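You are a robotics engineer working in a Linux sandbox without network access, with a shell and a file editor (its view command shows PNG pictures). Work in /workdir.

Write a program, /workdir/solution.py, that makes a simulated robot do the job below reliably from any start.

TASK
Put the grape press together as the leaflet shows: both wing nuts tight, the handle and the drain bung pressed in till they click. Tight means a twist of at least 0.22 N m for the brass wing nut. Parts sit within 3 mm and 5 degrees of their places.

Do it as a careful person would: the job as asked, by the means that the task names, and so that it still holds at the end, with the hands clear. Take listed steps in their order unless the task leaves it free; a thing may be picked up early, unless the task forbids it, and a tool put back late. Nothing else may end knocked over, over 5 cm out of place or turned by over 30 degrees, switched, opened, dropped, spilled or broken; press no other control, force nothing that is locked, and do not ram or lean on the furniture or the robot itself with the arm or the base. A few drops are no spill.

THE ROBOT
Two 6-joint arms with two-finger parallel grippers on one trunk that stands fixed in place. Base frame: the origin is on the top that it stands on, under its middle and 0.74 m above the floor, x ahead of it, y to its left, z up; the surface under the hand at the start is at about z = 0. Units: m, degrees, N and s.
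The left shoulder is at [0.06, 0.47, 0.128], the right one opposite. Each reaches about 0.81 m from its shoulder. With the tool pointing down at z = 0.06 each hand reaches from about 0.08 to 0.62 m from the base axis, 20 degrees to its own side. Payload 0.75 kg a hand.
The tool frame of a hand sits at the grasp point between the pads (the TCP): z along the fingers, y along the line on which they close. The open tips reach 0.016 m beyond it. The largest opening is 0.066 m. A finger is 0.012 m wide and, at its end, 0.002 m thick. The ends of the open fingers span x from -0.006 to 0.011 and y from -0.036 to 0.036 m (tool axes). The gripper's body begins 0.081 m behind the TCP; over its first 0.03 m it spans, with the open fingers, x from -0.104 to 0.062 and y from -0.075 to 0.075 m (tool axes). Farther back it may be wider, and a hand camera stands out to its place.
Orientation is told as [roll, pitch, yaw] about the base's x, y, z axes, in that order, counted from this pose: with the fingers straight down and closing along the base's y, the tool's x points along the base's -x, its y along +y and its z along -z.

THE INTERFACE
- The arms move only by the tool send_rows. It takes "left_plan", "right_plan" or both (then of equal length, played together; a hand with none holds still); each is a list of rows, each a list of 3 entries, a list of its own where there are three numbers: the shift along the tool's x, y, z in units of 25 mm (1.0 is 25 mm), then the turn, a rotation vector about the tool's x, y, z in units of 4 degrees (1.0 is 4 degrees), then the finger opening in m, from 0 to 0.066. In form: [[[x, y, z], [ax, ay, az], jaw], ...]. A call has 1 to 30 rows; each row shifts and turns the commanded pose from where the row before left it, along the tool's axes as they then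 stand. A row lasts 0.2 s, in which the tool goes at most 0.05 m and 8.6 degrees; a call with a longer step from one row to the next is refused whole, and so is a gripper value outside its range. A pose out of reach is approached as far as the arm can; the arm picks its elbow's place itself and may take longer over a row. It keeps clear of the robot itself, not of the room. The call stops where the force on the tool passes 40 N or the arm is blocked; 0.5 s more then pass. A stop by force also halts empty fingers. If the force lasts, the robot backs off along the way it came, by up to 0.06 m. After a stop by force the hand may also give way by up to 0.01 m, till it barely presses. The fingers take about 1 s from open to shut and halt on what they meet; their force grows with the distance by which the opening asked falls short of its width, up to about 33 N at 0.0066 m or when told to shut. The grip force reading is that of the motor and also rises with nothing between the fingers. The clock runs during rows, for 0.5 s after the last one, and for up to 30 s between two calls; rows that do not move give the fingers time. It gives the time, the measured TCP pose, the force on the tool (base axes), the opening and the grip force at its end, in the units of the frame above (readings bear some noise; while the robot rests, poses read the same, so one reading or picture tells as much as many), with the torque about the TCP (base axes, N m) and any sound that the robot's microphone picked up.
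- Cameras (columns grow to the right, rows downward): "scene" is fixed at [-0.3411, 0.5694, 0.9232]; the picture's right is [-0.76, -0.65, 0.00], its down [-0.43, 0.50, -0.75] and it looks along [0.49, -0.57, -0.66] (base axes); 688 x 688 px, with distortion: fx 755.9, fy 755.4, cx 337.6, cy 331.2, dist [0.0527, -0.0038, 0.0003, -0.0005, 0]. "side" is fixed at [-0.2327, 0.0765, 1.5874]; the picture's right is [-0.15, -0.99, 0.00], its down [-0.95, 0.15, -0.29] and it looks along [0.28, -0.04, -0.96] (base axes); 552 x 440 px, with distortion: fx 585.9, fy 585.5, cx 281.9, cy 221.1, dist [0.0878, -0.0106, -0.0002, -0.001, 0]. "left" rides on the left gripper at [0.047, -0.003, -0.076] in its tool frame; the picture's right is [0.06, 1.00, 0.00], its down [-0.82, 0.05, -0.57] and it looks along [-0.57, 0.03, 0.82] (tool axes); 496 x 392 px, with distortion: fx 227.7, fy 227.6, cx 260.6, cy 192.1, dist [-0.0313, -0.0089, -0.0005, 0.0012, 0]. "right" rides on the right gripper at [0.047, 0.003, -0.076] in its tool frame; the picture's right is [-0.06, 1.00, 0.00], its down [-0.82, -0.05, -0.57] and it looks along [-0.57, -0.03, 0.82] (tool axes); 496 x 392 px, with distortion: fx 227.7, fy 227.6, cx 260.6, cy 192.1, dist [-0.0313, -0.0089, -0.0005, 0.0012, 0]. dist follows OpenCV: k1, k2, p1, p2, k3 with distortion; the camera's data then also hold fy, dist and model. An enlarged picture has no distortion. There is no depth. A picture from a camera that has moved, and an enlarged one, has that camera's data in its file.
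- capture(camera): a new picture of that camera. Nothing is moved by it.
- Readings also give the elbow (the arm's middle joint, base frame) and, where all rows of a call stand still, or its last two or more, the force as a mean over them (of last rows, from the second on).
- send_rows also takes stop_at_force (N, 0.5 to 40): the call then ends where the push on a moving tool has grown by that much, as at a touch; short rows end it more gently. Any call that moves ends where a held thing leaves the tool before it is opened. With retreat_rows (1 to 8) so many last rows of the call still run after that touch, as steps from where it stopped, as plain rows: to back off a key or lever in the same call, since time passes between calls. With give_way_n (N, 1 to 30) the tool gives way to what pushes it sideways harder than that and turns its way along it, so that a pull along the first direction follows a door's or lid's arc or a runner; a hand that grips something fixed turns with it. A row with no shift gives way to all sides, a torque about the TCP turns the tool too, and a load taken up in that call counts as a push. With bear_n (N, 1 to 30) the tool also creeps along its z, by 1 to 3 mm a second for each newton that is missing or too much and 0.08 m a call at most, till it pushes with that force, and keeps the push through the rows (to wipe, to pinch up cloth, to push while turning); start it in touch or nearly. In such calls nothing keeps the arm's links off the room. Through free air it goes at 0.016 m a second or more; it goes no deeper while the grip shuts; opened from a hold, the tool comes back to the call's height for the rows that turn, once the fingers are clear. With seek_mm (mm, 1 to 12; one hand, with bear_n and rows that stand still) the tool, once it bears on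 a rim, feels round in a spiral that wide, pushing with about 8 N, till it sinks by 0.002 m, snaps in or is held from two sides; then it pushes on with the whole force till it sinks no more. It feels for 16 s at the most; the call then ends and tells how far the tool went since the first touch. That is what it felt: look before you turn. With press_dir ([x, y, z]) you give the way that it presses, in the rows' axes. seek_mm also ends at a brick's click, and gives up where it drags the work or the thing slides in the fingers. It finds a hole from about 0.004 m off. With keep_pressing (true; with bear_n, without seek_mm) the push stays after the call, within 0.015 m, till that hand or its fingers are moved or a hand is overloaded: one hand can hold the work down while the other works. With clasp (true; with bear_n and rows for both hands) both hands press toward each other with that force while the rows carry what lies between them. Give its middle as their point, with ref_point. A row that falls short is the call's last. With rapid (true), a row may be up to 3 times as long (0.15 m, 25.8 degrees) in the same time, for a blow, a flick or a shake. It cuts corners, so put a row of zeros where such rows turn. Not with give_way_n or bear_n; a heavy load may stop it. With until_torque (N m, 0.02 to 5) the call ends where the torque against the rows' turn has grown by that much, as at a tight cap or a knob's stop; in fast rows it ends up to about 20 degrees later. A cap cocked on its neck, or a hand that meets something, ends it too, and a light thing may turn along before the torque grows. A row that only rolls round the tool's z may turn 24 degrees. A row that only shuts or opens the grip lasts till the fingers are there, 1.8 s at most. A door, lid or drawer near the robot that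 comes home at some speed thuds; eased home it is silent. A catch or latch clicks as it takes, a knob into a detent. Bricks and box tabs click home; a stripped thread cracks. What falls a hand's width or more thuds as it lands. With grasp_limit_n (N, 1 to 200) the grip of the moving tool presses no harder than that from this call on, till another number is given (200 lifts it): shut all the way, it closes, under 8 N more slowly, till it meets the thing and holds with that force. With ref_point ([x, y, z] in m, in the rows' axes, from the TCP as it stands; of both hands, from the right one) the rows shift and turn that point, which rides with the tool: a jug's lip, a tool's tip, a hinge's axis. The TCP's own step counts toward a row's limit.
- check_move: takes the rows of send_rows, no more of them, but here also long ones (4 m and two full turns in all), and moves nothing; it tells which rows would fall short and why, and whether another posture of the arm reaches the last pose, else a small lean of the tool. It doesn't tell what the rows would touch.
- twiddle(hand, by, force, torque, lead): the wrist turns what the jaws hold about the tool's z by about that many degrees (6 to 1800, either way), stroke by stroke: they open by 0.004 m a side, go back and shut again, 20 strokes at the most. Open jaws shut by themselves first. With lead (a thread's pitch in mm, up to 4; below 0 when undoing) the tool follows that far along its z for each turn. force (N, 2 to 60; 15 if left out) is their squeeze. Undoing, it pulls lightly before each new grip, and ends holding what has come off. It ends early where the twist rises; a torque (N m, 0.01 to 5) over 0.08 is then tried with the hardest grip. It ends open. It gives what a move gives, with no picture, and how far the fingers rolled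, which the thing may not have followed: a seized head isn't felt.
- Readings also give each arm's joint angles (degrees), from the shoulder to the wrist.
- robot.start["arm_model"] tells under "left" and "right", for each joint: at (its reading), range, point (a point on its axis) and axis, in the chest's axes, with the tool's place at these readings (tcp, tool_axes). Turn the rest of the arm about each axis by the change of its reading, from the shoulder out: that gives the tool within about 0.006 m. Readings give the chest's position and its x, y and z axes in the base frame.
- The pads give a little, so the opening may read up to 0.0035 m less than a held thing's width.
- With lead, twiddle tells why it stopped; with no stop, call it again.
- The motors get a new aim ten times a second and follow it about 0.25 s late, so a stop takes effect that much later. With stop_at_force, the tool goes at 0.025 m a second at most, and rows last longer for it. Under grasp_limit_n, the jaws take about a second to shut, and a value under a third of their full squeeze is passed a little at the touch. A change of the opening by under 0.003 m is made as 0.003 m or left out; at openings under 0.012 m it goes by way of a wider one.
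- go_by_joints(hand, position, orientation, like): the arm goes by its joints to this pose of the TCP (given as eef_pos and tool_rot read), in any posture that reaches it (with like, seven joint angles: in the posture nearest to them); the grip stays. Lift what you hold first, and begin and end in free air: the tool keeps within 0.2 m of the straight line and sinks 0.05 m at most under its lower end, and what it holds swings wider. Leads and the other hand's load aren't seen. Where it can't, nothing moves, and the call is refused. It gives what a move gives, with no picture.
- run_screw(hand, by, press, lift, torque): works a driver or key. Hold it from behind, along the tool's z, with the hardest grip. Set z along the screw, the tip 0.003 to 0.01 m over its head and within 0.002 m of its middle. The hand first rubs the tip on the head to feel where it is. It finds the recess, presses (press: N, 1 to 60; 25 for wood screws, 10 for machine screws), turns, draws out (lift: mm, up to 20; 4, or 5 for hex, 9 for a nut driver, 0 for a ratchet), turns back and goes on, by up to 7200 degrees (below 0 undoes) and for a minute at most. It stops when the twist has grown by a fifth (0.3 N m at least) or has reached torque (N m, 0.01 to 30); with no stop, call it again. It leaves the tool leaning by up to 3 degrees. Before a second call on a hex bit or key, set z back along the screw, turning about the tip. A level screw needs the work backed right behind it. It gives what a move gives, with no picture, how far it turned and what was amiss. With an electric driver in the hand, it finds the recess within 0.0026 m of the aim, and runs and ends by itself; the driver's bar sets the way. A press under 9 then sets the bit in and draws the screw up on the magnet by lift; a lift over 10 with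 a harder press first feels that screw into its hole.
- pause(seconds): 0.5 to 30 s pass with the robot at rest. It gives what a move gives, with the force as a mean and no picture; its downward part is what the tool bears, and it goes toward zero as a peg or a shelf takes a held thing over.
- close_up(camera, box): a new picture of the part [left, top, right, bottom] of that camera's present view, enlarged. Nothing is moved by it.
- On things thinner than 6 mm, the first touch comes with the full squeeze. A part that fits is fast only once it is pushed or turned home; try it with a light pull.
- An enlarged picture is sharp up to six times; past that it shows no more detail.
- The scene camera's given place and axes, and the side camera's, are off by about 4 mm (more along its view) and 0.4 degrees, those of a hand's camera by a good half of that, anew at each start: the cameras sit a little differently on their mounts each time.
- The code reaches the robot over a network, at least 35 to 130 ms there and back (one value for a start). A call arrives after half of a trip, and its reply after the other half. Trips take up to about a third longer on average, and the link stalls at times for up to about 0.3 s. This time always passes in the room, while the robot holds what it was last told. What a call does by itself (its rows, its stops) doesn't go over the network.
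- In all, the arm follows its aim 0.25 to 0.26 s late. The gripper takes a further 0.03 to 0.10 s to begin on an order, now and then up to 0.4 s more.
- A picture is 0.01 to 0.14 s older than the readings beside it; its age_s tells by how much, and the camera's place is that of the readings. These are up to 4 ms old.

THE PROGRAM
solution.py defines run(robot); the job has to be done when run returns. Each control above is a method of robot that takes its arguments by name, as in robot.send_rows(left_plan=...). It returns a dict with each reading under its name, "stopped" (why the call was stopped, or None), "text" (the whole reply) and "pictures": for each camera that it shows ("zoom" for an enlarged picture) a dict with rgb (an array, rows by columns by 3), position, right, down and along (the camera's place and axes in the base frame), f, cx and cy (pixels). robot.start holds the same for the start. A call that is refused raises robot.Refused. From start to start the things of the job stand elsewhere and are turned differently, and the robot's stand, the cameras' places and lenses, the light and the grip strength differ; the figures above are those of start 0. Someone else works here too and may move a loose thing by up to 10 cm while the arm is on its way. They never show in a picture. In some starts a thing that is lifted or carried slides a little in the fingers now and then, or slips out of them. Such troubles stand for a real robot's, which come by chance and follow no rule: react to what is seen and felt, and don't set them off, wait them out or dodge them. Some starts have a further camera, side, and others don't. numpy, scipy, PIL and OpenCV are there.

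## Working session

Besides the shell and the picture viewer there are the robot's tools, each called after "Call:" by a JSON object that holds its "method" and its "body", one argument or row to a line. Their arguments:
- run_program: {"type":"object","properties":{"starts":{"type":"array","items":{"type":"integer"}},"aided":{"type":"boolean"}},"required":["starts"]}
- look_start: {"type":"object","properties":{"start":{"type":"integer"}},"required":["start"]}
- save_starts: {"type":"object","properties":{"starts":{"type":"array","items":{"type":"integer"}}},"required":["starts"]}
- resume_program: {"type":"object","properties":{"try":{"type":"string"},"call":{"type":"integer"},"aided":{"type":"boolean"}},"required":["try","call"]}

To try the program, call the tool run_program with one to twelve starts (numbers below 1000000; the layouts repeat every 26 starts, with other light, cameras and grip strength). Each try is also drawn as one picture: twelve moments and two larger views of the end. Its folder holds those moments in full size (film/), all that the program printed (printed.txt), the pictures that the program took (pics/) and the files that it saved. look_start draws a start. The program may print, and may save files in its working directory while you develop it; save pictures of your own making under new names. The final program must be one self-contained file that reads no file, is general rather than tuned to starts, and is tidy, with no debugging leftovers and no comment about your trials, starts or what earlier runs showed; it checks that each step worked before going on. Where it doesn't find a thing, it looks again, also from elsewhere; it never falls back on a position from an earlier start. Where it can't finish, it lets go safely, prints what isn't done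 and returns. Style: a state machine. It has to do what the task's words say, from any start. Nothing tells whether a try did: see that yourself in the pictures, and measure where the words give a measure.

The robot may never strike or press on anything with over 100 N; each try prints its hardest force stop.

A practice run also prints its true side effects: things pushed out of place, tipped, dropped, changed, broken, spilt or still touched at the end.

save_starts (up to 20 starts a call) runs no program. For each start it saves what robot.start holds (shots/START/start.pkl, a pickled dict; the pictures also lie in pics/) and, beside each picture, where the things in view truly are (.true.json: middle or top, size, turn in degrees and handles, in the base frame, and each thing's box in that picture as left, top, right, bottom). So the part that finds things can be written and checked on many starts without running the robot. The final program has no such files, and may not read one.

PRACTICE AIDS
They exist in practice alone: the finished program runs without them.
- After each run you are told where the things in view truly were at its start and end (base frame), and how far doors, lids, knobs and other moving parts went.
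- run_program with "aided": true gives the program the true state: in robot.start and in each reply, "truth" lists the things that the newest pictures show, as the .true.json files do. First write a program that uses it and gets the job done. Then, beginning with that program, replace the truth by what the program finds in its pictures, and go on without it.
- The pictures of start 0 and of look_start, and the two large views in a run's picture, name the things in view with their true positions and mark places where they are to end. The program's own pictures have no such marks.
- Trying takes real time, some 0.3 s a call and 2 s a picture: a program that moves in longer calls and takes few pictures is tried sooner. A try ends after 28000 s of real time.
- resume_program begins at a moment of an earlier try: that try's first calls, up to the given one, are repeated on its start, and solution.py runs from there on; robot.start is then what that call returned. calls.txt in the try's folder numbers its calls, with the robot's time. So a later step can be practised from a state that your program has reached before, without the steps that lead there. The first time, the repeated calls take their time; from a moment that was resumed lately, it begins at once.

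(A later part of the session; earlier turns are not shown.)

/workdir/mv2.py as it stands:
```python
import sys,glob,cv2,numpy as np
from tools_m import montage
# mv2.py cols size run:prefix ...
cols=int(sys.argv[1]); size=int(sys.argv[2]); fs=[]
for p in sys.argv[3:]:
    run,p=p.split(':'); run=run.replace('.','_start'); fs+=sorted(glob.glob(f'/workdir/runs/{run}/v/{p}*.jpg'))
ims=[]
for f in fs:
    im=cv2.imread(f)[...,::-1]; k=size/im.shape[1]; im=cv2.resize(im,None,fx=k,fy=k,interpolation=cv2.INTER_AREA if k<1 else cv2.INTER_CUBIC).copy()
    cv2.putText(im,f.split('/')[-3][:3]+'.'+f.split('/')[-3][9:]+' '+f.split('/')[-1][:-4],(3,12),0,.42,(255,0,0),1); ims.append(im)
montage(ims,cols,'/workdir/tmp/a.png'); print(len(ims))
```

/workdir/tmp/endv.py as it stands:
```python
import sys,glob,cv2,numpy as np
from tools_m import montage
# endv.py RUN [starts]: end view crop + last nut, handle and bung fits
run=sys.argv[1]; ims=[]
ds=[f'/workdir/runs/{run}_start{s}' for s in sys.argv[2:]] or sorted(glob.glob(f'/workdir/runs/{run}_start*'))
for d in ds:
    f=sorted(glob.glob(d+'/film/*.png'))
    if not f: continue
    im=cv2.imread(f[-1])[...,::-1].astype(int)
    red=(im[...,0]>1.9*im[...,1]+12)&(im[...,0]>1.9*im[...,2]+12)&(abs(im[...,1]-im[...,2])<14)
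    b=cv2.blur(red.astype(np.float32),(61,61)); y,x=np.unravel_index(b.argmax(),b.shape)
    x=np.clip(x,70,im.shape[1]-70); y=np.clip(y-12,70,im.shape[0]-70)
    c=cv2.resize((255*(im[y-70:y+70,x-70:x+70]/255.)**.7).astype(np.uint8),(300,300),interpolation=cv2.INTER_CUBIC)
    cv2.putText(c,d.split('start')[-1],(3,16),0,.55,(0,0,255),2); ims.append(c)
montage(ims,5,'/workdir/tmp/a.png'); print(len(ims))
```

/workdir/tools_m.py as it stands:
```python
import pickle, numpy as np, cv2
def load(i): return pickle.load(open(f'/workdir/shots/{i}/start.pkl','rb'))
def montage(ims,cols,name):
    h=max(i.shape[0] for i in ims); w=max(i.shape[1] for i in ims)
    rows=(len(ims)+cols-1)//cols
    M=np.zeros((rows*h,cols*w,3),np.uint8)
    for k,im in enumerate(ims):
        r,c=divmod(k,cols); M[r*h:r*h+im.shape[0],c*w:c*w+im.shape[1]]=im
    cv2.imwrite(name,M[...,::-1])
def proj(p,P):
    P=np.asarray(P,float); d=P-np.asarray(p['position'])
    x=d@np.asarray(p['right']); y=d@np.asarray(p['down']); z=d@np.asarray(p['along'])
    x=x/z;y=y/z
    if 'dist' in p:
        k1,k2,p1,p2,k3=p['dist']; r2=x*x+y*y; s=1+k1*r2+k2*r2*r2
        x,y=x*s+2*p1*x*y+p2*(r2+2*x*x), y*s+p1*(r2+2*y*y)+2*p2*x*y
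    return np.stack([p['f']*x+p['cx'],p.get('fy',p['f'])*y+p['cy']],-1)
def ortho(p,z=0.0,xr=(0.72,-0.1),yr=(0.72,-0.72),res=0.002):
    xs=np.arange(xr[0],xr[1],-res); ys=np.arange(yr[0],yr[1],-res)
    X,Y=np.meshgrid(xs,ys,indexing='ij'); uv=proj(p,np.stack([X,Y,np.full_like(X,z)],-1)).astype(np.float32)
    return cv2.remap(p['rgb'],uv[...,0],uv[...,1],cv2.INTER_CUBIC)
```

View /workdir/tmp/a.png

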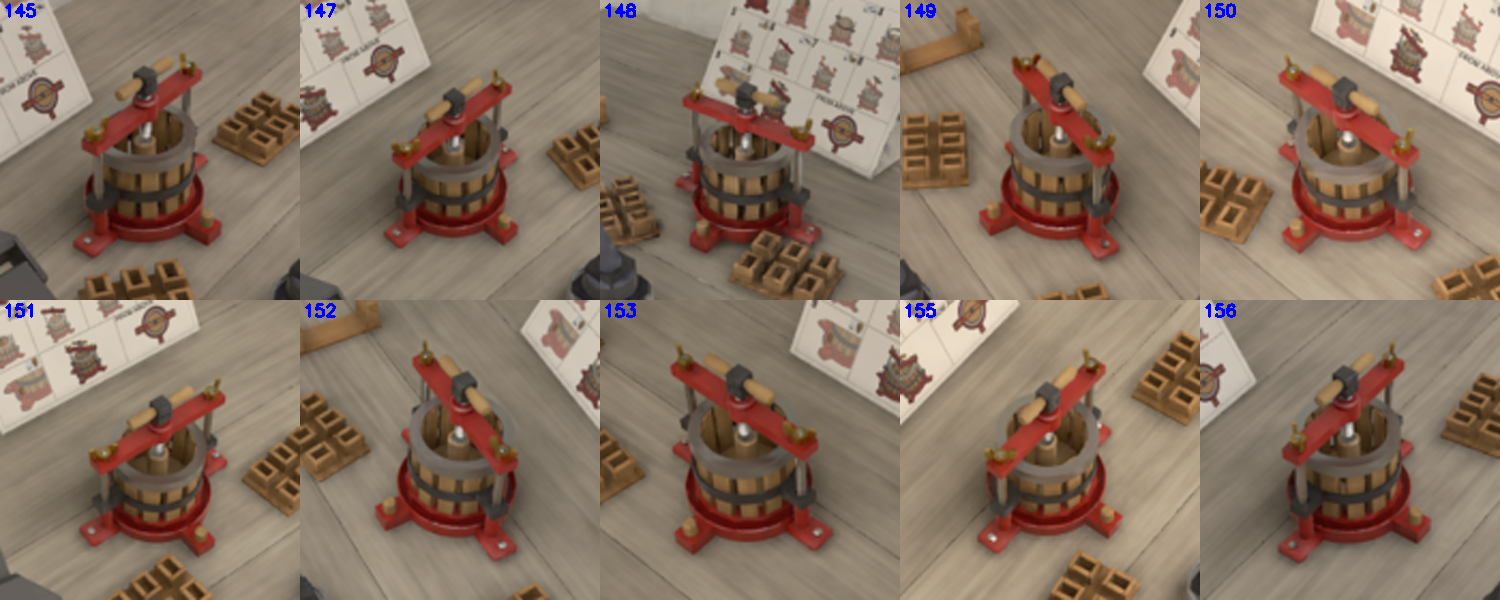

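```bash
cd /workdir && ./sb 052_start151 6 3 190; echo; ./sb 052_start155 5 3 190; echo; ./sb 052_start156 9 3 190; ls runs/052_start156
```

```text
508 943 hold wing nut [7.1 0.3 -20.4|-0.2 91.9 0.1] 0.35 152 w 3.30
508 943 hold wing nut [-17.6 -0.1 -11.5|0.1 -89.5 -0.1] 0.17 80 w 3.30
510 948 down 7.07
513 952 share [('l', 0, (0.2)), ('r', 0, (38.1))]
513 952 == left wing nut left grip 0 0.24 [0.13 0.03 0.  ] [0.3  0.2  0.18]
518 970 refit wing nut [-0.5 2.4 3.6|-0.1 0.4 9.6] 0.37 520 0.37 0.37 0.37 0.65 0.65 0.64 0.49 0.37 0.37
518 970 SETBACK take left wing nut the wing nut lies another way ['grasp']
--
782 1467 share [('l', 0, (0.8))]
782 1467 == handle left grip 2 0.79 [0.6  0.53 0.  ] [0.3  0.11 0.19]
785 1475 refit handle [-1.7 6.1 -1.8|-0.9 0.4 -0.1] 0.23 377 0.40
786 1477 unsettled [-1.1 -9.3 10.5|-1.5 2.7 -0.7] [1.5 1.8 2.5|0.0 -0.2 0.2] [-0.06  0.32 -0.34  0.04  0.18 -0.09] [-0.1   0.31  0.06 -0.08  0.08 -0.14]
787 1479 at [-1.3 -1.3 1.6|0.0 0.5 0.1] q [  3.76  41.32  68.59  11.89  64.87 -72.32]
791 1484 shut [-0.1 -0.3 1.9|0.1 -0.1 -0.1] 29.50 32.90
791 1484 SETBACK take handle the fingers missed the handle ['grasp']
795 1488 snap recover left [0.6  0.54 0.06] w 37.40
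795 1488 share [('l', 0, 99)]
795 1488 SETBACK choose handle no way to take the handle []

468 881 hold wing nut [-0.4 -0.0 1.1|-0.1 -0.5 -0.1] 0.41 127 w 3.20
470 885 down 6.74
473 891 share [('l', 0, (0.6)), ('r', 0, (0.4))]
473 891 == left wing nut left grip 0 0.63 [ 0.1  -0.06  0.  ] [0.3  0.1  0.18]
476 904 refit wing nut [-4.8 4.3 -0.2|0.0 -0.1 5.6] 0.29 511 0.28 0.32 0.28 0.63 0.63 0.37 0.38 0.28 0.28
476 904 SETBACK take left wing nut the wing nut lies another way ['grasp']

691 1324 rolled 59 twist 0.07 [4.8 6.  2.6] w 39.50 q3 95.21
692 1325 twists [0.45] 39.50
694 1326 refit wing nut [0.3 -0.2 -0.1|0.2 0.3 3.9] 0.72 556
694 1326 tight 0.39 [0.8 -0.5 -1.3|0.5 -0.3 -0.0]
695 1328 share [('r', 0, 99)]
695 1328 == relay handle left grip 17 0.17 [0.48 0.24 0.01] [0.22 0.09 0.  ]
698 1338 refit handle [3.8 -1.2 -1.7|0.2 -0.2 -0.1] 0.60 393
700 1343 at [-2.3 0.8 0.1|-0.0 0.3 0.2] q [-17.54  30.87  87.97 -22.32  55.56 -10.7 ]
703 1347 unsettled [-2.3 0.8 0.1|-0.0 0.3 0.2] [-1.9 0.5 0.1|0.0 0.4 0.0] [1.2 0.1 0.1|0.0 0.0 0.2] [0.7 -0.1 4.7|-0.2 -0.5 0.2] [-0.05  0.21  0.1  -0.11 -0.34  0.07] [-0.03  0.15 -0.09 -0.1
703 1347 SETBACK take handle the hand does not get to the handle ['grasp']
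calls.txt
film
film.png
log.txt
pics
printed.txt
s
solution.py
states.txt
v
```

```bash
cd /workdir && ./lg 052_start151 170 | awk '$1>=495 && $1<=530' | cut -c1-150; ./lg 052_start151 200 | awk '$1>=795 && $1<=850' | head -24;  ./py mv2.py 4 380 052.151:0508_hold 052.151:0518_refit 052.151:0785_refit 052.151:0795_snap_recover0 052.155:0468_hold 052.155:0476_refit 052.156:0698_refit 052.156:0707_snap_recover0; grep -h "'handle'" runs/052_start151/log.txt | sed -e "s/.*\(('handle[^)]*)\).*/\1/" | head -2
```

```text
495 905 refit beam [1.4 0.3 -1.0|-0.0 -0.5 0.2] 0.64 649
495 905 seated [1.4 0.3 -1.0|-0.0 -0.5 0.2] high -0.83 False
495 905 share [('l', 0, 99), ('r', 0, np.float64(38.1))]
495 905 == relay wing nut right grip 14 1.89 [ 0.05 -0.08  0.  ] [0.13 0.03 0.  ]
498 920 refit wing nut [-1.8 1.8 1.9|1.0 0.1 -3.6] 0.83 563
499 923 at [0.2 2.6 1.4|0.4 0.3 0.3] q [100.46   6.7  130.02 -46.84  24.51  77.75]
503 929 shut [-2.4 -0.0 1.1|0.2 0.1 0.3] 3.30 32.50
505 931 hold wing nut [-5.4 0.3 1.4|0.0 -5.5 0.1] 0.37 146 w 3.30
505 931 hold wing nut [-6.3 0.4 7.6|-0.5 6.5 0.3] 0.41 139 w 3.30
505 931 hold wing nut [-1.0 -0.4 -4.7|0.7 13.3 -0.4] 0.31 154 w 3.30
505 931 hold wing nut [-5.1 0.2 -2.3|0.1 -13.3 0.0] 0.33 137 w 3.30
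505 931 hold wing nut [-0.9 -0.4 -3.5|0.5 16.8 -0.4] 0.31 156 w 3.30
505 931 hold wing nut [-8.2 -0.0 5.3|0.4 -42.7 -0.2] 0.20 237 w 3.30
505 931 hold wing nut [3.7 -0.7 -10.9|0.6 48.8 -0.7] 0.17 221 w 3.30
505 931 hold wing nut [-14.3 -0.1 2.1|0.0 -44.7 0.1] 0.25 78 w 3.30
505 931 hold wing nut [3.3 -0.8 -17.4|0.7 70.0 -1.8] 0.28 174 w 3.30
505 931 hold wing nut [-10.5 0.1 4.4|-0.0 -57.5 -0.3] 0.19 201 w 3.30
505 931 hold wing nut [2.1 0.6 -19.9|-0.2 85.3 0.4] 0.33 147 w 3.30
505 931 hold wing nut [-24.2 0.2 -2.9|-0.2 -78.1 -0.1] 0.32 56 w 3.30
508 943 hold wing nut [-0.1 -0.0 0.3|0.3 0.4 -0.2] 0.33 150 w 3.30
508 943 hold wing nut [-1.2 0.1 5.0|-0.4 4.8 0.4] 0.37 147 w 3.30
508 943 hold wing nut [-0.3 0.0 3.3|-0.0 7.7 0.2] 0.37 148 w 3.30
508 943 hold wing nut [-0.2 0.0 -1.1|0.3 -6.8 -0.1] 0.32 145 w 3.30
508 943 hold wing nut [3.4 -0.5 -2.9|0.8 20.7 -0.5] 0.29 154 w 3.30
508 943 hold wing nut [-11.5 -0.2 -3.9|0.1 -36.6 0.1] 0.28 53 w 3.30
508 943 hold wing nut [3.4 -0.5 -2.7|0.6 21.0 -0.2] 0.28 158 w 3.30
508 943 hold wing nut [-15.0 -0.0 -3.4|0.0 -50.8 0.0] 0.36 42 w 3.30
508 943 hold wing nut [14.9 -1.0 -12.6|0.4 59.9 0.2] 0.19 330 w 3.30
508 943 hold wing nut [-15.6 -0.1 -5.7|-0.1 -59.4 0.1] 0.37 43 w 3.30
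508 943 hold wing nut [7.1 0.3 -20.4|-0.2 91.9 0.1] 0.35 152 w 3.30
508 943 hold wing nut [-17.6 -0.1 -11.5|0.1 -89.5 -0.1] 0.17 80 w 3.30
510 948 down 7.07
513 952 share [('l', 0, np.float64(0.2)), ('r', 0, np.float64(38.1))]
513 952 == left wing nut left grip 0 0.24 [0.13 0.03 0.  ] [0.3  0.2  0.18]
518 970 refit wing nut [-0.5 2.4 3.6|-0.1 0.4 9.6] 0.37 520 0.37 0.37 0.37 0.65 0.65 0.64 0.49 0.37 0.37
518 970 SETBACK take left wing nut the wing nut lies another way ['grasp']
522 974 snap recover left [0.13 0.03 0.11] w 62.00
522 974 share [('l', 0, np.float64(1.6)), ('r', 0, np.float64(38.1))]
522 974 == left wing nut left grip 1 1.61 [0.13 0.03 0.  ] [0.3  0.2  0.18]
524 982 refit wing nut [-0.4 0.7 -1.2|-0.6 0.6 -0.0] 0.77 504
525 983 unsettled [-1.5 -1.6 4.7|0.2 -0.8 -0.2] [-0.7 2.0 -2.8|0.6 0.0 -0.2] [-0.06 -0.12 -0.25 -0.05  0.25 -0.13] [-0.1   0.21 -0.09 -0.11  0.04 -0.2
526 985 at [-0.5 0.2 1.0|0.1 0.0 -0.1] q [-79.42  22.87  98.03  -4.11  55.67  45.14]
530 991 shut [0.3 0.4 0.8|0.1 -0.1 -0.0] 39.40 32.90
795 1488 snap recover left [0.6  0.54 0.06] w 37.40
795 1488 share [('l', 0, 99)]
795 1488 SETBACK choose handle no way to take the handle []
799 1491 snap recover left [0.6  0.53 0.1 ] w 45.30
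811 1510 search handle [(0.63, array([0.6 , 0.54, 0.01]), array([ 0.95, -0.32,  0.  ])), (0.6, array([0.6 , 0.54, 0.02]), array([0., 0., 1.])), (0.56, array([0.61, 0.54, 0.01]), array([-0., -0., -1.])
813 1515 refit handle [1.1 0.2 -4.1|-1.0 -1.1 0.3] 0.51 357 0.53 0.37 0.37 0.38
814 1519 share [('l', 0, 99)]
814 1519 == relay handle left grip 15 0.36 [0.59 0.55 0.01] [0.53 0.55 0.01]
816 1525 refit handle [-0.1 0.5 -4.3|1.6 0.4 -0.5] 0.62 343
818 1529 at [1.1 0.9 -2.9|-0.1 -0.0 -0.2] q [  4.82  43.98  62.64   0.48  72.63 -66.35]
822 1534 shut [0.6 0.3 0.1|-0.0 -0.2 0.1] 14.70 33.30
824 1536 hold handle [0.5 1.5 -0.1|-2.0 -0.3 -0.2] 0.59 285 w 14.70
826 1541 hold handle [0.0 0.0 -0.1|-0.5 -0.0 -0.1] 0.64 281 w 14.70
828 1545 down 0.09
831 1549 share [('l', 0, 99)]
831 1549 == relay handle left grip 17 0.10 [0.53 0.55 0.01] [0.52 0.54 0.  ]
833 1557 refit handle [-1.0 0.5 -3.2|-0.1 -0.0 -0.4] 0.67 388
834 1559 unsettled [2.3 -0.0 4.5|0.2 -0.1 -0.0] [1.4 1.4 -1.0|-0.1 -0.2 0.2] [ 0.05 -0.15  0.32  0.03 -0.08  0.12] [-0.11 -0.02 -0.09 -0.08 -0.03  0.04]
835 1561 at [-0.7 -0.4 0.6|-0.1 0.0 0.0] q [   6.27   17.94  110.41   20.15   37.5  -142.94]
839 1566 shut [-1.5 -0.2 -1.0|-0.2 0.2 -0.1] 15.00 33.60
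841 1568 hold handle [0.4 0.5 -0.5|0.2 -1.0 -1.3] 0.67 402 w 15.00
843 1572 hold handle [-0.0 0.1 0.1|-0.2 -0.2 0.0] 0.65 402 w 15.00
845 1576 down 3.42
848 1580 share [('l', 0, np.float64(0.7))]
8
('handle', [0.601, 0.533, 0.018])
```

View /workdir/tmp/a.png

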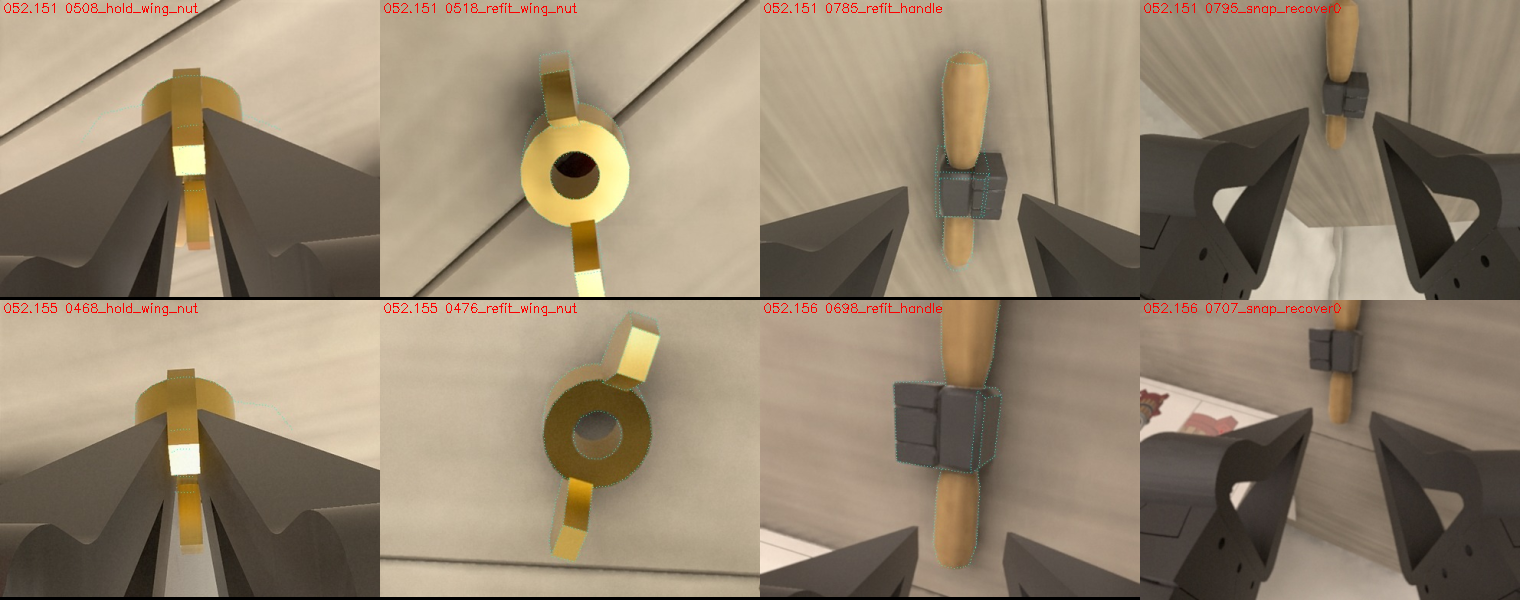

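Call:
{"method": "run_program", "body": {
  "starts": [160,168,169,162,165,154,157,158,159,161]
}}

```text
start 160: the program ran to its end; ended at 2458 s after 1372 calls; force stops 0; side effects: none; picture: runs/053_start160/film.png
truly, at the start (base frame, m): oak stave middle [0.191, 0.203, 0.066], turned -94.0 degrees; oak stave middle [0.243, 0.199, 0.066], turned -94.0 degrees; oak stave middle [0.187, 0.157, 0.066], turned -94.0 degrees; oak stave middle [0.239, 0.153, 0.066], turned -94.0 degrees; oak stave middle [0.184, 0.111, 0.066], turned -94.0 degrees; oak stave middle [0.236, 0.107, 0.066], turned -94.0 degrees; oak stave middle [0.206, -0.203, 0.066], turned -92.0 degrees; oak stave middle [0.258, -0.205, 0.066], turned -92.0 degrees; oak stave middle [0.205, -0.249, 0.066], turned -92.0 degrees; oak stave middle [0.257, -0.251, 0.066], turned -92.0 degrees; oak stave middle [0.203, -0.295, 0.066], turned -92.0 degrees; oak stave middle [0.255, -0.297, 0.066], turned -92.0 degrees; black eared hoop middle [0.411, 0.115, 0.008], turned -82.0 degrees; tinned top hoop middle [0.398, -0.189, 0.01], turned -97.0 degrees; press follower middle [0.315, -0.401, 0.042], turned -87.0 degrees; red press beam middle [0.39, 0.488, 0.044], turned -154.0 degrees
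truly, at the end (base frame, m): oak stave middle [0.335, 0.041, 0.07], turned -135.0 degrees; oak stave middle [0.239, -0.015, 0.07], turned -165.0 degrees; oak stave middle [0.254, 0.041, 0.07], turned -45.0 degrees; oak stave middle [0.254, -0.041, 0.07], turned -135.0 degrees; oak stave middle [0.28, 0.056, 0.07], turned -75.0 degrees; oak stave middle [0.31, 0.056, 0.07], turned -105.0 degrees; oak stave middle [0.28, -0.056, 0.07], turned -104.0 degrees; oak stave middle [0.335, -0.04, 0.07], turned -45.0 degrees; oak stave middle [0.239, 0.015, 0.07], turned -15.0 degrees; oak stave middle [0.349, -0.015, 0.07], turned -15.0 degrees; oak stave middle [0.35, 0.015, 0.07], turned -165.0 degrees; oak stave middle [0.31, -0.055, 0.07], turned 105.0 degrees; black eared hoop middle [0.294, 0.0, 0.07], turned -90.0 degrees; tinned top hoop middle [0.292, 0.001, 0.121], turned 127.0 degrees; press follower middle [0.295, 0.0, 0.072], turned -91.0 degrees; red press beam middle [0.272, 0.016, 0.143], turned 90.0 degrees
Setback in insert: stopped in row 21 (left hand): the held thing left 
Setback in search: the beam is not to be found
Setback in search: the beam is not to be found
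Setback in search: the beam is not to be found
Setback in search: the beam is not to be found
SKIP beam
Setback in check: the handle is not where it was
Setback in press: the handle is not where it was
Setback in press: the handle is not where it was
Setback in search: the handle is not to be found
Setback in search: the handle is not to be found
Setback in search: the handle is not to be found
SKIP handle
END 20 t 2458

start 168: the program ran to its end; ended at 1737 s after 927 calls; force stops 0; side effects: none; picture: runs/053_start168/film.png
truly, at the start (base frame, m): oak stave middle [0.184, 0.194, 0.066], turned -102.0 degrees; oak stave middle [0.235, 0.183, 0.066], turned -102.0 degrees; oak stave middle [0.174, 0.149, 0.066], turned -102.0 degrees; oak stave middle [0.225, 0.138, 0.066], turned -102.0 degrees; oak stave middle [0.165, 0.104, 0.066], turned -102.0 degrees; oak stave middle [0.216, 0.093, 0.066], turned -102.0 degrees; oak stave middle [0.172, -0.209, 0.066], turned -85.0 degrees; oak stave middle [0.224, -0.204, 0.066], turned -85.0 degrees; oak stave middle [0.176, -0.255, 0.066], turned -85.0 degrees; oak stave middle [0.228, -0.25, 0.066], turned -85.0 degrees; oak stave middle [0.18, -0.301, 0.066], turned -85.0 degrees; oak stave middle [0.232, -0.296, 0.066], turned -85.0 degrees; black eared hoop middle [0.406, 0.079, 0.008], turned -91.0 degrees; tinned top hoop middle [0.403, -0.221, 0.01], turned -91.0 degrees; press follower middle [0.488, -0.379, 0.042], turned -109.0 degrees; red press beam middle [0.352, 0.099, 0.044], turned -84.0 degrees
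truly, at the end (base frame, m): oak stave middle [0.239, -0.115, 0.07], turned -165.0 degrees; oak stave middle [0.239, -0.085, 0.07], turned 165.0 degrees; oak stave middle [0.28, -0.157, 0.07], turned 75.0 degrees; oak stave middle [0.28, -0.044, 0.07], turned -75.0 degrees; oak stave middle [0.254, -0.141, 0.07], turned -135.0 degrees; oak stave middle [0.31, -0.044, 0.07], turned -105.0 degrees; oak stave middle [0.336, -0.141, 0.07], turned -45.0 degrees; oak stave middle [0.254, -0.059, 0.07], turned -45.0 degrees; oak stave middle [0.351, -0.115, 0.07], turned -15.0 degrees; oak stave middle [0.351, -0.085, 0.07], turned 15.0 degrees; oak stave middle [0.31, -0.156, 0.07], turned -75.0 degrees; oak stave middle [0.335, -0.06, 0.07], turned 45.0 degrees; black eared hoop middle [0.296, -0.101, 0.07], turned -90.0 degrees; tinned top hoop middle [0.294, -0.101, 0.121], turned 44.0 degrees; press follower middle [0.295, -0.102, 0.072], turned -107.0 degrees; red press beam middle [0.295, -0.1, 0.163], turned 90.0 degrees
Setback in take: the hand does not get to the stave
Setback in take: the follower is not where it was
END 20 t 1737

start 169: the program ran to its end; ended at 1762 s after 995 calls; force stops 0; side effects: none; picture: runs/053_start169/film.png
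truly, at the start (base frame, m): oak stave middle [0.198, 0.188, 0.066], turned -100.0 degrees; oak stave middle [0.249, 0.179, 0.066], turned -100.0 degrees; oak stave middle [0.19, 0.143, 0.066], turned -100.0 degrees; oak stave middle [0.241, 0.134, 0.066], turned -100.0 degrees; oak stave middle [0.182, 0.097, 0.066], turned -100.0 degrees; oak stave middle [0.233, 0.088, 0.066], turned -100.0 degrees; oak stave middle [0.227, -0.243, 0.066], turned -89.0 degrees; oak stave middle [0.279, -0.243, 0.066], turned -89.0 degrees; oak stave middle [0.227, -0.289, 0.066], turned -89.0 degrees; oak stave middle [0.279, -0.289, 0.066], turned -89.0 degrees; oak stave middle [0.228, -0.335, 0.066], turned -89.0 degrees; oak stave middle [0.28, -0.335, 0.066], turned -89.0 degrees; black eared hoop middle [0.422, 0.109, 0.008], turned -87.0 degrees; tinned top hoop middle [0.412, -0.26, 0.01], turned -101.0 degrees; press follower middle [0.322, -0.444, 0.042], turned -99.0 degrees; red press beam middle [0.463, 0.118, 0.044], turned 76.0 degrees
truly, at the end (base frame, m): oak stave middle [0.255, -0.009, 0.07], turned 135.0 degrees; oak stave middle [0.239, -0.035, 0.07], turned 165.0 degrees; oak stave middle [0.254, -0.091, 0.07], turned -135.0 degrees; oak stave middle [0.239, -0.065, 0.07], turned -166.0 degrees; oak stave middle [0.31, 0.006, 0.07], turned -105.0 degrees; oak stave middle [0.28, 0.006, 0.07], turned -75.0 degrees; oak stave middle [0.28, -0.106, 0.07], turned -105.0 degrees; oak stave middle [0.336, -0.091, 0.07], turned -45.0 degrees; oak stave middle [0.335, -0.01, 0.07], turned -135.0 degrees; oak stave middle [0.351, -0.065, 0.07], turned -15.0 degrees; oak stave middle [0.31, -0.106, 0.07], turned -75.0 degrees; oak stave middle [0.351,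 -0.035, 0.07], turned 15.0 degrees; black eared hoop middle [0.295, -0.05, 0.07], turned -90.0 degrees; tinned top hoop middle [0.296, -0.051, 0.121], turned -131.0 degrees; press follower middle [0.295, -0.049, 0.072], turned -86.0 degrees; red press beam middle [0.295, -0.049, 0.163], turned 90.0 degrees
Setback in take: the wing nut lies another way
Setback in take: the wing nut is not where it was
Setback in put_down: out of reach
END 20 t 1762

start 162: the program ran to its end; ended at 1643 s after 916 calls; force stops 0; side effects: none; picture: runs/053_start162/film.png
truly, at the start (base frame, m): oak stave middle [0.113, 0.135, 0.066], turned -99.0 degrees; oak stave middle [0.164, 0.127, 0.066], turned -99.0 degrees; oak stave middle [0.106, 0.089, 0.066], turned -99.0 degrees; oak stave middle [0.157, 0.081, 0.066], turned -99.0 degrees; oak stave middle [0.099, 0.044, 0.066], turned -99.0 degrees; oak stave middle [0.151, 0.036, 0.066], turned -99.0 degrees; oak stave middle [0.088, -0.236, 0.066], turned -83.0 degrees; oak stave middle [0.14, -0.229, 0.066], turned -83.0 degrees; oak stave middle [0.094, -0.281, 0.066], turned -83.0 degrees; oak stave middle [0.146, -0.275, 0.066], turned -83.0 degrees; oak stave middle [0.1, -0.327, 0.066], turned -83.0 degrees; oak stave middle [0.152, -0.32, 0.066], turned -83.0 degrees; black eared hoop middle [0.395, 0.02, 0.008], turned -66.0 degrees; tinned top hoop middle [0.411, -0.361, 0.01], turned -90.0 degrees; press follower middle [0.114, -0.675, 0.042], turned 160.0 degrees; red press beam middle [0.2, 0.241, 0.056], turned -1.0 degrees
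truly, at the end (base frame, m): oak stave middle [0.351, -0.165, 0.07], turned 165.0 degrees; oak stave middle [0.31, -0.094, 0.07], turned -105.0 degrees; oak stave middle [0.239, -0.165, 0.07], turned -165.0 degrees; oak stave middle [0.28, -0.206, 0.07], turned 75.0 degrees; oak stave middle [0.336, -0.191, 0.07], turned -45.0 degrees; oak stave middle [0.28, -0.094, 0.07], turned -74.0 degrees; oak stave middle [0.254, -0.191, 0.07], turned -135.0 degrees; oak stave middle [0.239, -0.135, 0.07], turned -15.0 degrees; oak stave middle [0.351, -0.135, 0.07], turned -165.0 degrees; oak stave middle [0.255, -0.11, 0.07], turned -45.0 degrees; oak stave middle [0.31, -0.206, 0.07], turned -75.0 degrees; oak stave middle [0.336, -0.109, 0.07], turned -135.0 degrees; black eared hoop middle [0.295, -0.15, 0.07], turned -90.0 degrees; tinned top hoop middle [0.296, -0.151, 0.121], turned -106.0 degrees; press follower middle [0.296, -0.148, 0.072], turned 114.0 degrees; red press beam middle [0.295, -0.149, 0.163], turned -90.0 degrees
Setback in take: stopped in row 7 (right hand): the held thing left th
END 20 t 1643

start 165: the program ran to its end; ended at 1846 s after 965 calls; force stops 0; side effects: none; picture: runs/053_start165/film.png
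truly, at the start (base frame, m): oak stave middle [0.211, 0.38, 0.066], turned -128.0 degrees; oak stave middle [0.252, 0.348, 0.066], turned -128.0 degrees; oak stave middle [0.183, 0.344, 0.066], turned -128.0 degrees; oak stave middle [0.224, 0.312, 0.066], turned -128.0 degrees; oak stave middle [0.154, 0.308, 0.066], turned -128.0 degrees; oak stave middle [0.195, 0.276, 0.066], turned -128.0 degrees; oak stave middle [0.231, -0.091, 0.066], turned -85.0 degrees; oak stave middle [0.283, -0.087, 0.066], turned -85.0 degrees; oak stave middle [0.235, -0.137, 0.066], turned -85.0 degrees; oak stave middle [0.287, -0.133, 0.066], turned -85.0 degrees; oak stave middle [0.239, -0.183, 0.066], turned -85.0 degrees; oak stave middle [0.291, -0.179, 0.066], turned -85.0 degrees; black eared hoop middle [0.398, 0.295, 0.008], turned 84.0 degrees; tinned top hoop middle [0.432, -0.198, 0.01], turned 178.0 degrees; press follower middle [0.483, -0.352, 0.042], turned -107.0 degrees; red press beam middle [0.396, 0.468, 0.044], turned -89.0 degrees
truly, at the end (base frame, m): oak stave middle [0.336, 0.141, 0.07], turned -135.0 degrees; oak stave middle [0.31, 0.044, 0.07], turned 105.0 degrees; oak stave middle [0.351, 0.115, 0.07], turned -166.0 degrees; oak stave middle [0.254, 0.059, 0.07], turned -135.0 degrees; oak stave middle [0.336, 0.059, 0.07], turned -45.0 degrees; oak stave middle [0.28, 0.156, 0.07], turned -75.0 degrees; oak stave middle [0.28, 0.044, 0.07], turned -104.0 degrees; oak stave middle [0.254, 0.141, 0.07], turned -45.0 degrees; oak stave middle [0.31, 0.156, 0.07], turned 75.0 degrees; oak stave middle [0.239, 0.115, 0.07], turned -15.0 degrees; oak stave middle [0.351, 0.085, 0.07], turned -15.0 degrees; oak stave middle [0.239, 0.085, 0.07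], turned 15.0 degrees; black eared hoop middle [0.295, 0.1, 0.07], turned 90.0 degrees; tinned top hoop middle [0.296, 0.1, 0.121], turned -45.0 degrees; press follower middle [0.295, 0.1, 0.072], turned -16.0 degrees; red press beam middle [0.295, 0.1, 0.163], turned -90.0 degrees
END 20 t 1846

start 154: the program ran to its end; ended at 1844 s after 1010 calls; force stops 0; side effects: none; picture: runs/053_start154/film.png
truly, at the start (base frame, m): oak stave middle [0.175, 0.218, 0.066], turned -91.0 degrees; oak stave middle [0.227, 0.217, 0.066], turned -91.0 degrees; oak stave middle [0.174, 0.172, 0.066], turned -91.0 degrees; oak stave middle [0.226, 0.171, 0.066], turned -91.0 degrees; oak stave middle [0.173, 0.126, 0.066], turned -91.0 degrees; oak stave middle [0.225, 0.125, 0.066], turned -91.0 degrees; oak stave middle [0.138, -0.216, 0.066], turned -84.0 degrees; oak stave middle [0.19, -0.21, 0.066], turned -84.0 degrees; oak stave middle [0.143, -0.262, 0.066], turned -84.0 degrees; oak stave middle [0.195, -0.256, 0.066], turned -84.0 degrees; oak stave middle [0.148, -0.307, 0.066], turned -84.0 degrees; oak stave middle [0.199, -0.302, 0.066], turned -84.0 degrees; black eared hoop middle [0.402, 0.128, 0.008], turned -89.0 degrees; tinned top hoop middle [0.4, -0.267, 0.01], turned -6.0 degrees; press follower middle [0.351, -0.541, 0.042], turned 101.0 degrees; red press beam middle [0.478, 0.349, 0.044], turned -23.0 degrees
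truly, at the end (base frame, m): oak stave middle [0.254, -0.009, 0.07], turned 136.0 degrees; oak stave middle [0.239, -0.035, 0.07], turned 165.0 degrees; oak stave middle [0.254, -0.091, 0.07], turned -135.0 degrees; oak stave middle [0.239, -0.065, 0.07], turned -165.0 degrees; oak stave middle [0.31, 0.006, 0.07], turned -105.0 degrees; oak stave middle [0.28, 0.006, 0.07], turned -75.0 degrees; oak stave middle [0.28, -0.106, 0.07], turned -105.0 degrees; oak stave middle [0.336, -0.091, 0.07], turned -45.0 degrees; oak stave middle [0.336, -0.009, 0.07], turned -135.0 degrees; oak stave middle [0.351, -0.065, 0.07], turned -15.0 degrees; oak stave middle [0.351, -0.035, 0.07], turned -165.0 degrees; oak stave middle [0.31, -0.106, 0.07], turned -75.0 degrees; black eared hoop middle [0.296, -0.05, 0.07], turned -90.0 degrees; tinned top hoop middle [0.295, -0.05, 0.121], turned -54.0 degrees; press follower middle [0.296, -0.052, 0.072], turned 160.0 degrees; red press beam middle [0.295, -0.051, 0.163], turned 90.0 degrees
Setback in take: the wing nut lies another way
Setback in take: the bung is not where it was
Setback in take: the hand does not get to the bung
END 20 t 1844

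start 157: the program ran to its end; ended at 1528 s after 797 calls; force stops 0; side effects: none; picture: runs/053_start157/film.png
truly, at the start (base frame, m): oak stave middle [0.187, 0.308, 0.066], turned -84.0 degrees; oak stave middle [0.239, 0.313, 0.066], turned -84.0 degrees; oak stave middle [0.192, 0.262, 0.066], turned -84.0 degrees; oak stave middle [0.244, 0.267, 0.066], turned -84.0 degrees; oak stave middle [0.197, 0.216, 0.066], turned -84.0 degrees; oak stave middle [0.249, 0.222, 0.066], turned -84.0 degrees; oak stave middle [0.218, -0.187, 0.066], turned -98.0 degrees; oak stave middle [0.269, -0.193, 0.066], turned -98.0 degrees; oak stave middle [0.212, -0.232, 0.066], turned -98.0 degrees; oak stave middle [0.263, -0.239, 0.066], turned -98.0 degrees; oak stave middle [0.206, -0.278, 0.066], turned -98.0 degrees; oak stave middle [0.257, -0.285, 0.066], turned -98.0 degrees; black eared hoop middle [0.394, 0.188, 0.008], turned -83.0 degrees; tinned top hoop middle [0.418, -0.279, 0.01], turned -63.0 degrees; press follower middle [0.235, -0.547, 0.042], turned 29.0 degrees; red press beam middle [0.513, 0.456, 0.044], turned -101.0 degrees
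truly, at the end (base frame, m): oak stave middle [0.239, -0.015, 0.07], turned -165.0 degrees; oak stave middle [0.31, 0.056, 0.07], turned -105.0 degrees; oak stave middle [0.253, 0.041, 0.07], turned -45.0 degrees; oak stave middle [0.336, 0.041, 0.07], turned -136.0 degrees; oak stave middle [0.254, -0.041, 0.07], turned -135.0 degrees; oak stave middle [0.28, 0.057, 0.07], turned -75.0 degrees; oak stave middle [0.28, -0.056, 0.07], turned -105.0 degrees; oak stave middle [0.31, -0.056, 0.07], turned 105.0 degrees; oak stave middle [0.336, -0.041, 0.07], turned -45.0 degrees; oak stave middle [0.239, 0.015, 0.07], turned -15.0 degrees; oak stave middle [0.351, 0.015, 0.07], turned -165.0 degrees; oak stave middle [0.351, -0.015, 0.07], turned -15.0 degrees; black eared hoop middle [0.295, 0.0, 0.07], turned -90.0 degrees; tinned top hoop middle [0.295, 0.0, 0.121], turned 158.0 degrees; press follower middle [0.294, 0.001, 0.072], turned 14.0 degrees; red press beam middle [0.295, 0.001, 0.163], turned -90.0 degrees
Setback in take: the wing nut lies another way
END 20 t 1528

start 158: the program ran to its end; ended at 1898 s after 1026 calls; force stops 0; side effects: none; picture: runs/053_start158/film.png
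truly, at the start (base frame, m): oak stave middle [0.171, 0.124, 0.066], turned -59.0 degrees; oak stave middle [0.216, 0.151, 0.066], turned -59.0 degrees; oak stave middle [0.194, 0.084, 0.066], turned -59.0 degrees; oak stave middle [0.239, 0.111, 0.066], turned -59.0 degrees; oak stave middle [0.218, 0.045, 0.066], turned -59.0 degrees; oak stave middle [0.263, 0.072, 0.066], turned -59.0 degrees; oak stave middle [0.221, -0.333, 0.066], turned -90.0 degrees; oak stave middle [0.273, -0.334, 0.066], turned -90.0 degrees; oak stave middle [0.221, -0.379, 0.066], turned -90.0 degrees; oak stave middle [0.273, -0.38, 0.066], turned -90.0 degrees; oak stave middle [0.221, -0.425, 0.066], turned -90.0 degrees; oak stave middle [0.273, -0.426, 0.066], turned -90.0 degrees; black eared hoop middle [0.397, 0.106, 0.008], turned -90.0 degrees; tinned top hoop middle [0.402, -0.251, 0.01], turned 6.0 degrees; press follower middle [0.396, -0.452, 0.042], turned 98.0 degrees; red press beam middle [0.529, 0.338, 0.044], turned -65.0 degrees
truly, at the end (base frame, m): oak stave middle [0.31, -0.044, 0.07], turned -105.0 degrees; oak stave middle [0.254, -0.141, 0.07], turned -135.0 degrees; oak stave middle [0.28, -0.156, 0.07], turned -105.0 degrees; oak stave middle [0.28, -0.044, 0.07], turned -75.0 degrees; oak stave middle [0.254, -0.059, 0.07], turned -45.0 degrees; oak stave middle [0.239, -0.085, 0.07], turned -15.0 degrees; oak stave middle [0.31, -0.156, 0.07], turned -75.0 degrees; oak stave middle [0.239, -0.115, 0.07], turned -165.0 degrees; oak stave middle [0.336, -0.059, 0.07], turned -135.0 degrees; oak stave middle [0.351, -0.115, 0.07], turned -15.0 degrees; oak stave middle [0.336, -0.141, 0.07], turned -45.0 degrees; oak stave middle [0.351, -0.085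, 0.07], turned 15.0 degrees; black eared hoop middle [0.295, -0.101, 0.07], turned -90.0 degrees; tinned top hoop middle [0.294, -0.1, 0.121], turned 142.0 degrees; press follower middle [0.295, -0.1, 0.072], turned 98.0 degrees; red press beam middle [0.294, -0.1, 0.163], turned 90.0 degrees
END 20 t 1898

start 159: the program ran to its end; ended at 1649 s after 903 calls; force stops 1, the hardest at 46 N; side effects: none; picture: runs/053_start159/film.png
truly, at the start (base frame, m): oak stave middle [0.1, 0.126, 0.066], turned -87.0 degrees; oak stave middle [0.152, 0.129, 0.066], turned -87.0 degrees; oak stave middle [0.103, 0.08, 0.066], turned -87.0 degrees; oak stave middle [0.154, 0.083, 0.066], turned -87.0 degrees; oak stave middle [0.105, 0.034, 0.066], turned -87.0 degrees; oak stave middle [0.157, 0.037, 0.066], turned -87.0 degrees; oak stave middle [0.217, -0.283, 0.066], turned -90.0 degrees; oak stave middle [0.269, -0.283, 0.066], turned -90.0 degrees; oak stave middle [0.217, -0.329, 0.066], turned -90.0 degrees; oak stave middle [0.269, -0.329, 0.066], turned -90.0 degrees; oak stave middle [0.217, -0.375, 0.066], turned -90.0 degrees; oak stave middle [0.269, -0.375, 0.066], turned -90.0 degrees; black eared hoop middle [0.413, 0.118, 0.008], turned -92.0 degrees; tinned top hoop middle [0.403, -0.277, 0.01], turned -145.0 degrees; press follower middle [0.547, -0.471, 0.042], turned -140.0 degrees; red press beam middle [0.218, -0.048, 0.044], turned -7.0 degrees
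truly, at the end (base frame, m): oak stave middle [0.24, -0.085, 0.07], turned -15.0 degrees; oak stave middle [0.254, -0.141, 0.07], turned -135.0 degrees; oak stave middle [0.239, -0.115, 0.07], turned 15.0 degrees; oak stave middle [0.31, -0.044, 0.07], turned -105.0 degrees; oak stave middle [0.336, -0.141, 0.07], turned -45.0 degrees; oak stave middle [0.28, -0.044, 0.07], turned -75.0 degrees; oak stave middle [0.254, -0.059, 0.07], turned -45.0 degrees; oak stave middle [0.28, -0.156, 0.07], turned -105.0 degrees; oak stave middle [0.31, -0.156, 0.07], turned -75.0 degrees; oak stave middle [0.351, -0.115, 0.07], turned -15.0 degrees; oak stave middle [0.335, -0.06, 0.07], turned -135.0 degrees; oak stave middle [0.351, -0.085, 0.07], turned 15.0 degrees; black eared hoop middle [0.294, -0.101, 0.07], turned -90.0 degrees; tinned top hoop middle [0.295, -0.101, 0.121], turned -157.0 degrees; press follower middle [0.295, -0.1, 0.072], turned -144.0 degrees; red press beam middle [0.295, -0.099, 0.163], turned -90.0 degrees
Setback in insert: stopped in row 6 (left hand): the held thing left t
Setback in take: stopped in row 6 (left hand): the held thing left the
Setback in take: the eared hoop is not where it was
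Setback in take: stopped in row 7 (left hand): the force on the tool p
Setback in choose: no way to take the handle
END 20 t 1649

start 161: the program ran to its end; ended at 1524 s after 784 calls; force stops 0; side effects: none; picture: runs/053_start161/film.png
truly, at the start (base frame, m): oak stave middle [0.153, 0.087, 0.066], turned -77.0 degrees; oak stave middle [0.203, 0.098, 0.066], turned -77.0 degrees; oak stave middle [0.163, 0.042, 0.066], turned -77.0 degrees; oak stave middle [0.213, 0.053, 0.066], turned -77.0 degrees; oak stave middle [0.173, -0.003, 0.066], turned -77.0 degrees; oak stave middle [0.223, 0.008, 0.066], turned -77.0 degrees; oak stave middle [0.113, -0.206, 0.066], turned -76.0 degrees; oak stave middle [0.163, -0.194, 0.066], turned -76.0 degrees; oak stave middle [0.124, -0.251, 0.066], turned -76.0 degrees; oak stave middle [0.174, -0.238, 0.066], turned -76.0 degrees; oak stave middle [0.134, -0.295, 0.066], turned -76.0 degrees; oak stave middle [0.185, -0.283, 0.066], turned -76.0 degrees; black eared hoop middle [0.416, 0.011, 0.008], turned -96.0 degrees; tinned top hoop middle [0.367, -0.323, 0.01], turned -56.0 degrees; press follower middle [0.461, -0.523, 0.042], turned 69.0 degrees; red press beam middle [0.336, 0.325, 0.056], turned -22.0 degrees
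truly, at the end (base frame, m): oak stave middle [0.28, -0.156, 0.07], turned 75.0 degrees; oak stave middle [0.31, -0.044, 0.07], turned -105.0 degrees; oak stave middle [0.254, -0.059, 0.07], turned -45.0 degrees; oak stave middle [0.28, -0.044, 0.07], turned -75.0 degrees; oak stave middle [0.239, -0.115, 0.07], turned 15.0 degrees; oak stave middle [0.351, -0.115, 0.07], turned -15.0 degrees; oak stave middle [0.254, -0.141, 0.07], turned -135.0 degrees; oak stave middle [0.336, -0.141, 0.07], turned -45.0 degrees; oak stave middle [0.239, -0.085, 0.07], turned -15.0 degrees; oak stave middle [0.351, -0.085, 0.07], turned 15.0 degrees; oak stave middle [0.336, -0.059, 0.07], turned -135.0 degrees; oak stave middle [0.31, -0.156, 0.07], turned -75.0 degrees; black eared hoop middle [0.295, -0.1, 0.07], turned -90.0 degrees; tinned top hoop middle [0.295, -0.1, 0.121], turned 81.0 degrees; press follower middle [0.295, -0.099, 0.072], turned 67.0 degrees; red press beam middle [0.295, -0.099, 0.163], turned 90.0 degrees
END 20 t 1524
```

```bash
cd /workdir && ./py tmp/endv.py 053; for d in runs/053_start*; do echo $d $(grep -E ' tight ' $d/log.txt | cut -d' ' -f4 | tr '\n' ' ') snaps $(grep -c 'heard: snap' $d/log.txt); done; ./sb 053_start160 14 1 200; ./lg 053_start160 260 | awk '/SETBACK/{f=1} f' | head -22
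```

```text
10
runs/053_start154 0.43 0.29 snaps 2
runs/053_start157 0.38 0.39 snaps 2
runs/053_start158 0.39 0.41 snaps 2
runs/053_start159 0.27 0.40 snaps 2
runs/053_start160 0.27 0.31 snaps 1
runs/053_start161 0.35 0.39 snaps 2
runs/053_start162 0.32 0.30 snaps 2
runs/053_start165 0.39 0.41 snaps 2
runs/053_start168 0.30 0.37 snaps 2
runs/053_start169 0.33 0.37 snaps 2
510 989 sway [0.4 -4.2 -2.2|-0.3 -0.6 0.1]
511 989 hold beam [0.7 0.1 -1.4|0.0 1.0 0.0] 0.65 662 w 9.70
514 993 hold beam [-0.1 0.7 0.8|-0.3 -0.1 0.4] 0.66 665 w 9.70
516 995 base [0.7 0.1 0.8|0.0 0.1 -0.0] 0.22 60
519 1002 over [0.4 1.0 30.9|0.4 -0.1 -0.1]
520 1005 gate [0.7 0.8 -2.2|-0.1 -0.5 0.1]
521 1005 hold beam [0.0 -0.7 0.2|0.6 -0.0 -0.1] 0.65 666 w 9.70
522 1012 sway [-1.1 -0.3 -8.5|1.3 0.1 -0.4]
523 1012 hold beam [-2.5 2.8 4.2|-2.2 -3.3 0.8] 0.65 671 w 9.90
524 1019 sway [-2.5 -1.1 -11.3|1.6 0.3 -0.5]
525 1019 hold beam [-4.2 4.6 5.0|-3.6 -5.4 1.1] 0.64 664 w 10.30
526 1026 sway [-2.0 -1.8 -11.7|1.2 0.4 -0.6]
527 1026 hold beam [-2.6 5.7 2.5|-4.6 -4.0 1.1] 0.64 634 w 10.60
529 1033 !! send_rows stopped in row 21 (left hand): the held thing left the tool; cmd=meas [] [64.9, 87.3] 
530 1034 SETBACK insert beam stopped in row 21 (left hand): the held thing left the tool; ['travel', 'follow', 'track']
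530 1034 SETBACK insert beam stopped in row 21 (left hand): the held thing left the tool; ['travel', 'follow', 'track']
533 1035 snap held left [0.29 0.02 0.29] w 0.00
537 1038 snap recover left [0.26 0.02 0.32] w 8.00
551 1063 search beam [] near [0.29 0.02 0.29]
553 1066 refit beam [1.0 1.5 -0.0|0.1 0.1 0.1] 0.00 513 0.00
554 1066 refit beam [-0.4 -1.9 0.6|0.1 -0.6 0.5] 0.00 519 0.00
557 1071 refit beam [-2.5 -6.1 -0.6|-0.1 -0.9 0.2] 0.17 548 0.22
558 1071 refit beam [-14.4 3.0 7.2|14.2 -2.9 -1.4] 0.21 598 0.16
588 1122 search beam [] near [0.29 0.02 0.29]
588 1122 SETBACK search beam the beam is not to be found []
592 1127 snap recover right [ 0.3  -0.44  0.39] w 65.70
608 1152 search beam [] near [0.29 0.02 0.29]
610 1154 refit beam [0.8 1.1 0.0|-0.1 0.2 0.1] 0.00 514 0.00
611 1154 refit beam [-0.4 0.1 0.9|-0.1 1.5 0.0] 0.00 507 0.00
614 1160 refit beam [-2.0 -5.8 -0.1|-0.1 -1.0 0.2] 0.19 550 0.22
615 1160 refit beam [-15.1 3.5 6.9|14.3 -2.2 -1.6] 0.21 599 0.15
644 1206 search beam [] near [0.29 0.02 0.29]
644 1206 SETBACK search beam the beam is not to be found []
648 1211 snap recover right [ 0.3  -0.44  0.39] w 65.70
663 1234 search beam [(0.15, array([0.31, 0.15, 0.02]), array([ 0.84, -0.54, -0.  ]))] near [0.29 0.02 0.29]
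665 1237 refit beam [2.0 -2.5 0.0|-0.1 -0.0 -0.3] 0.00 513 0.00
666 1237 refit beam [-1.2 1.5 1.0|0.7 1.5 -0.1] 0.00 506 0.00
```

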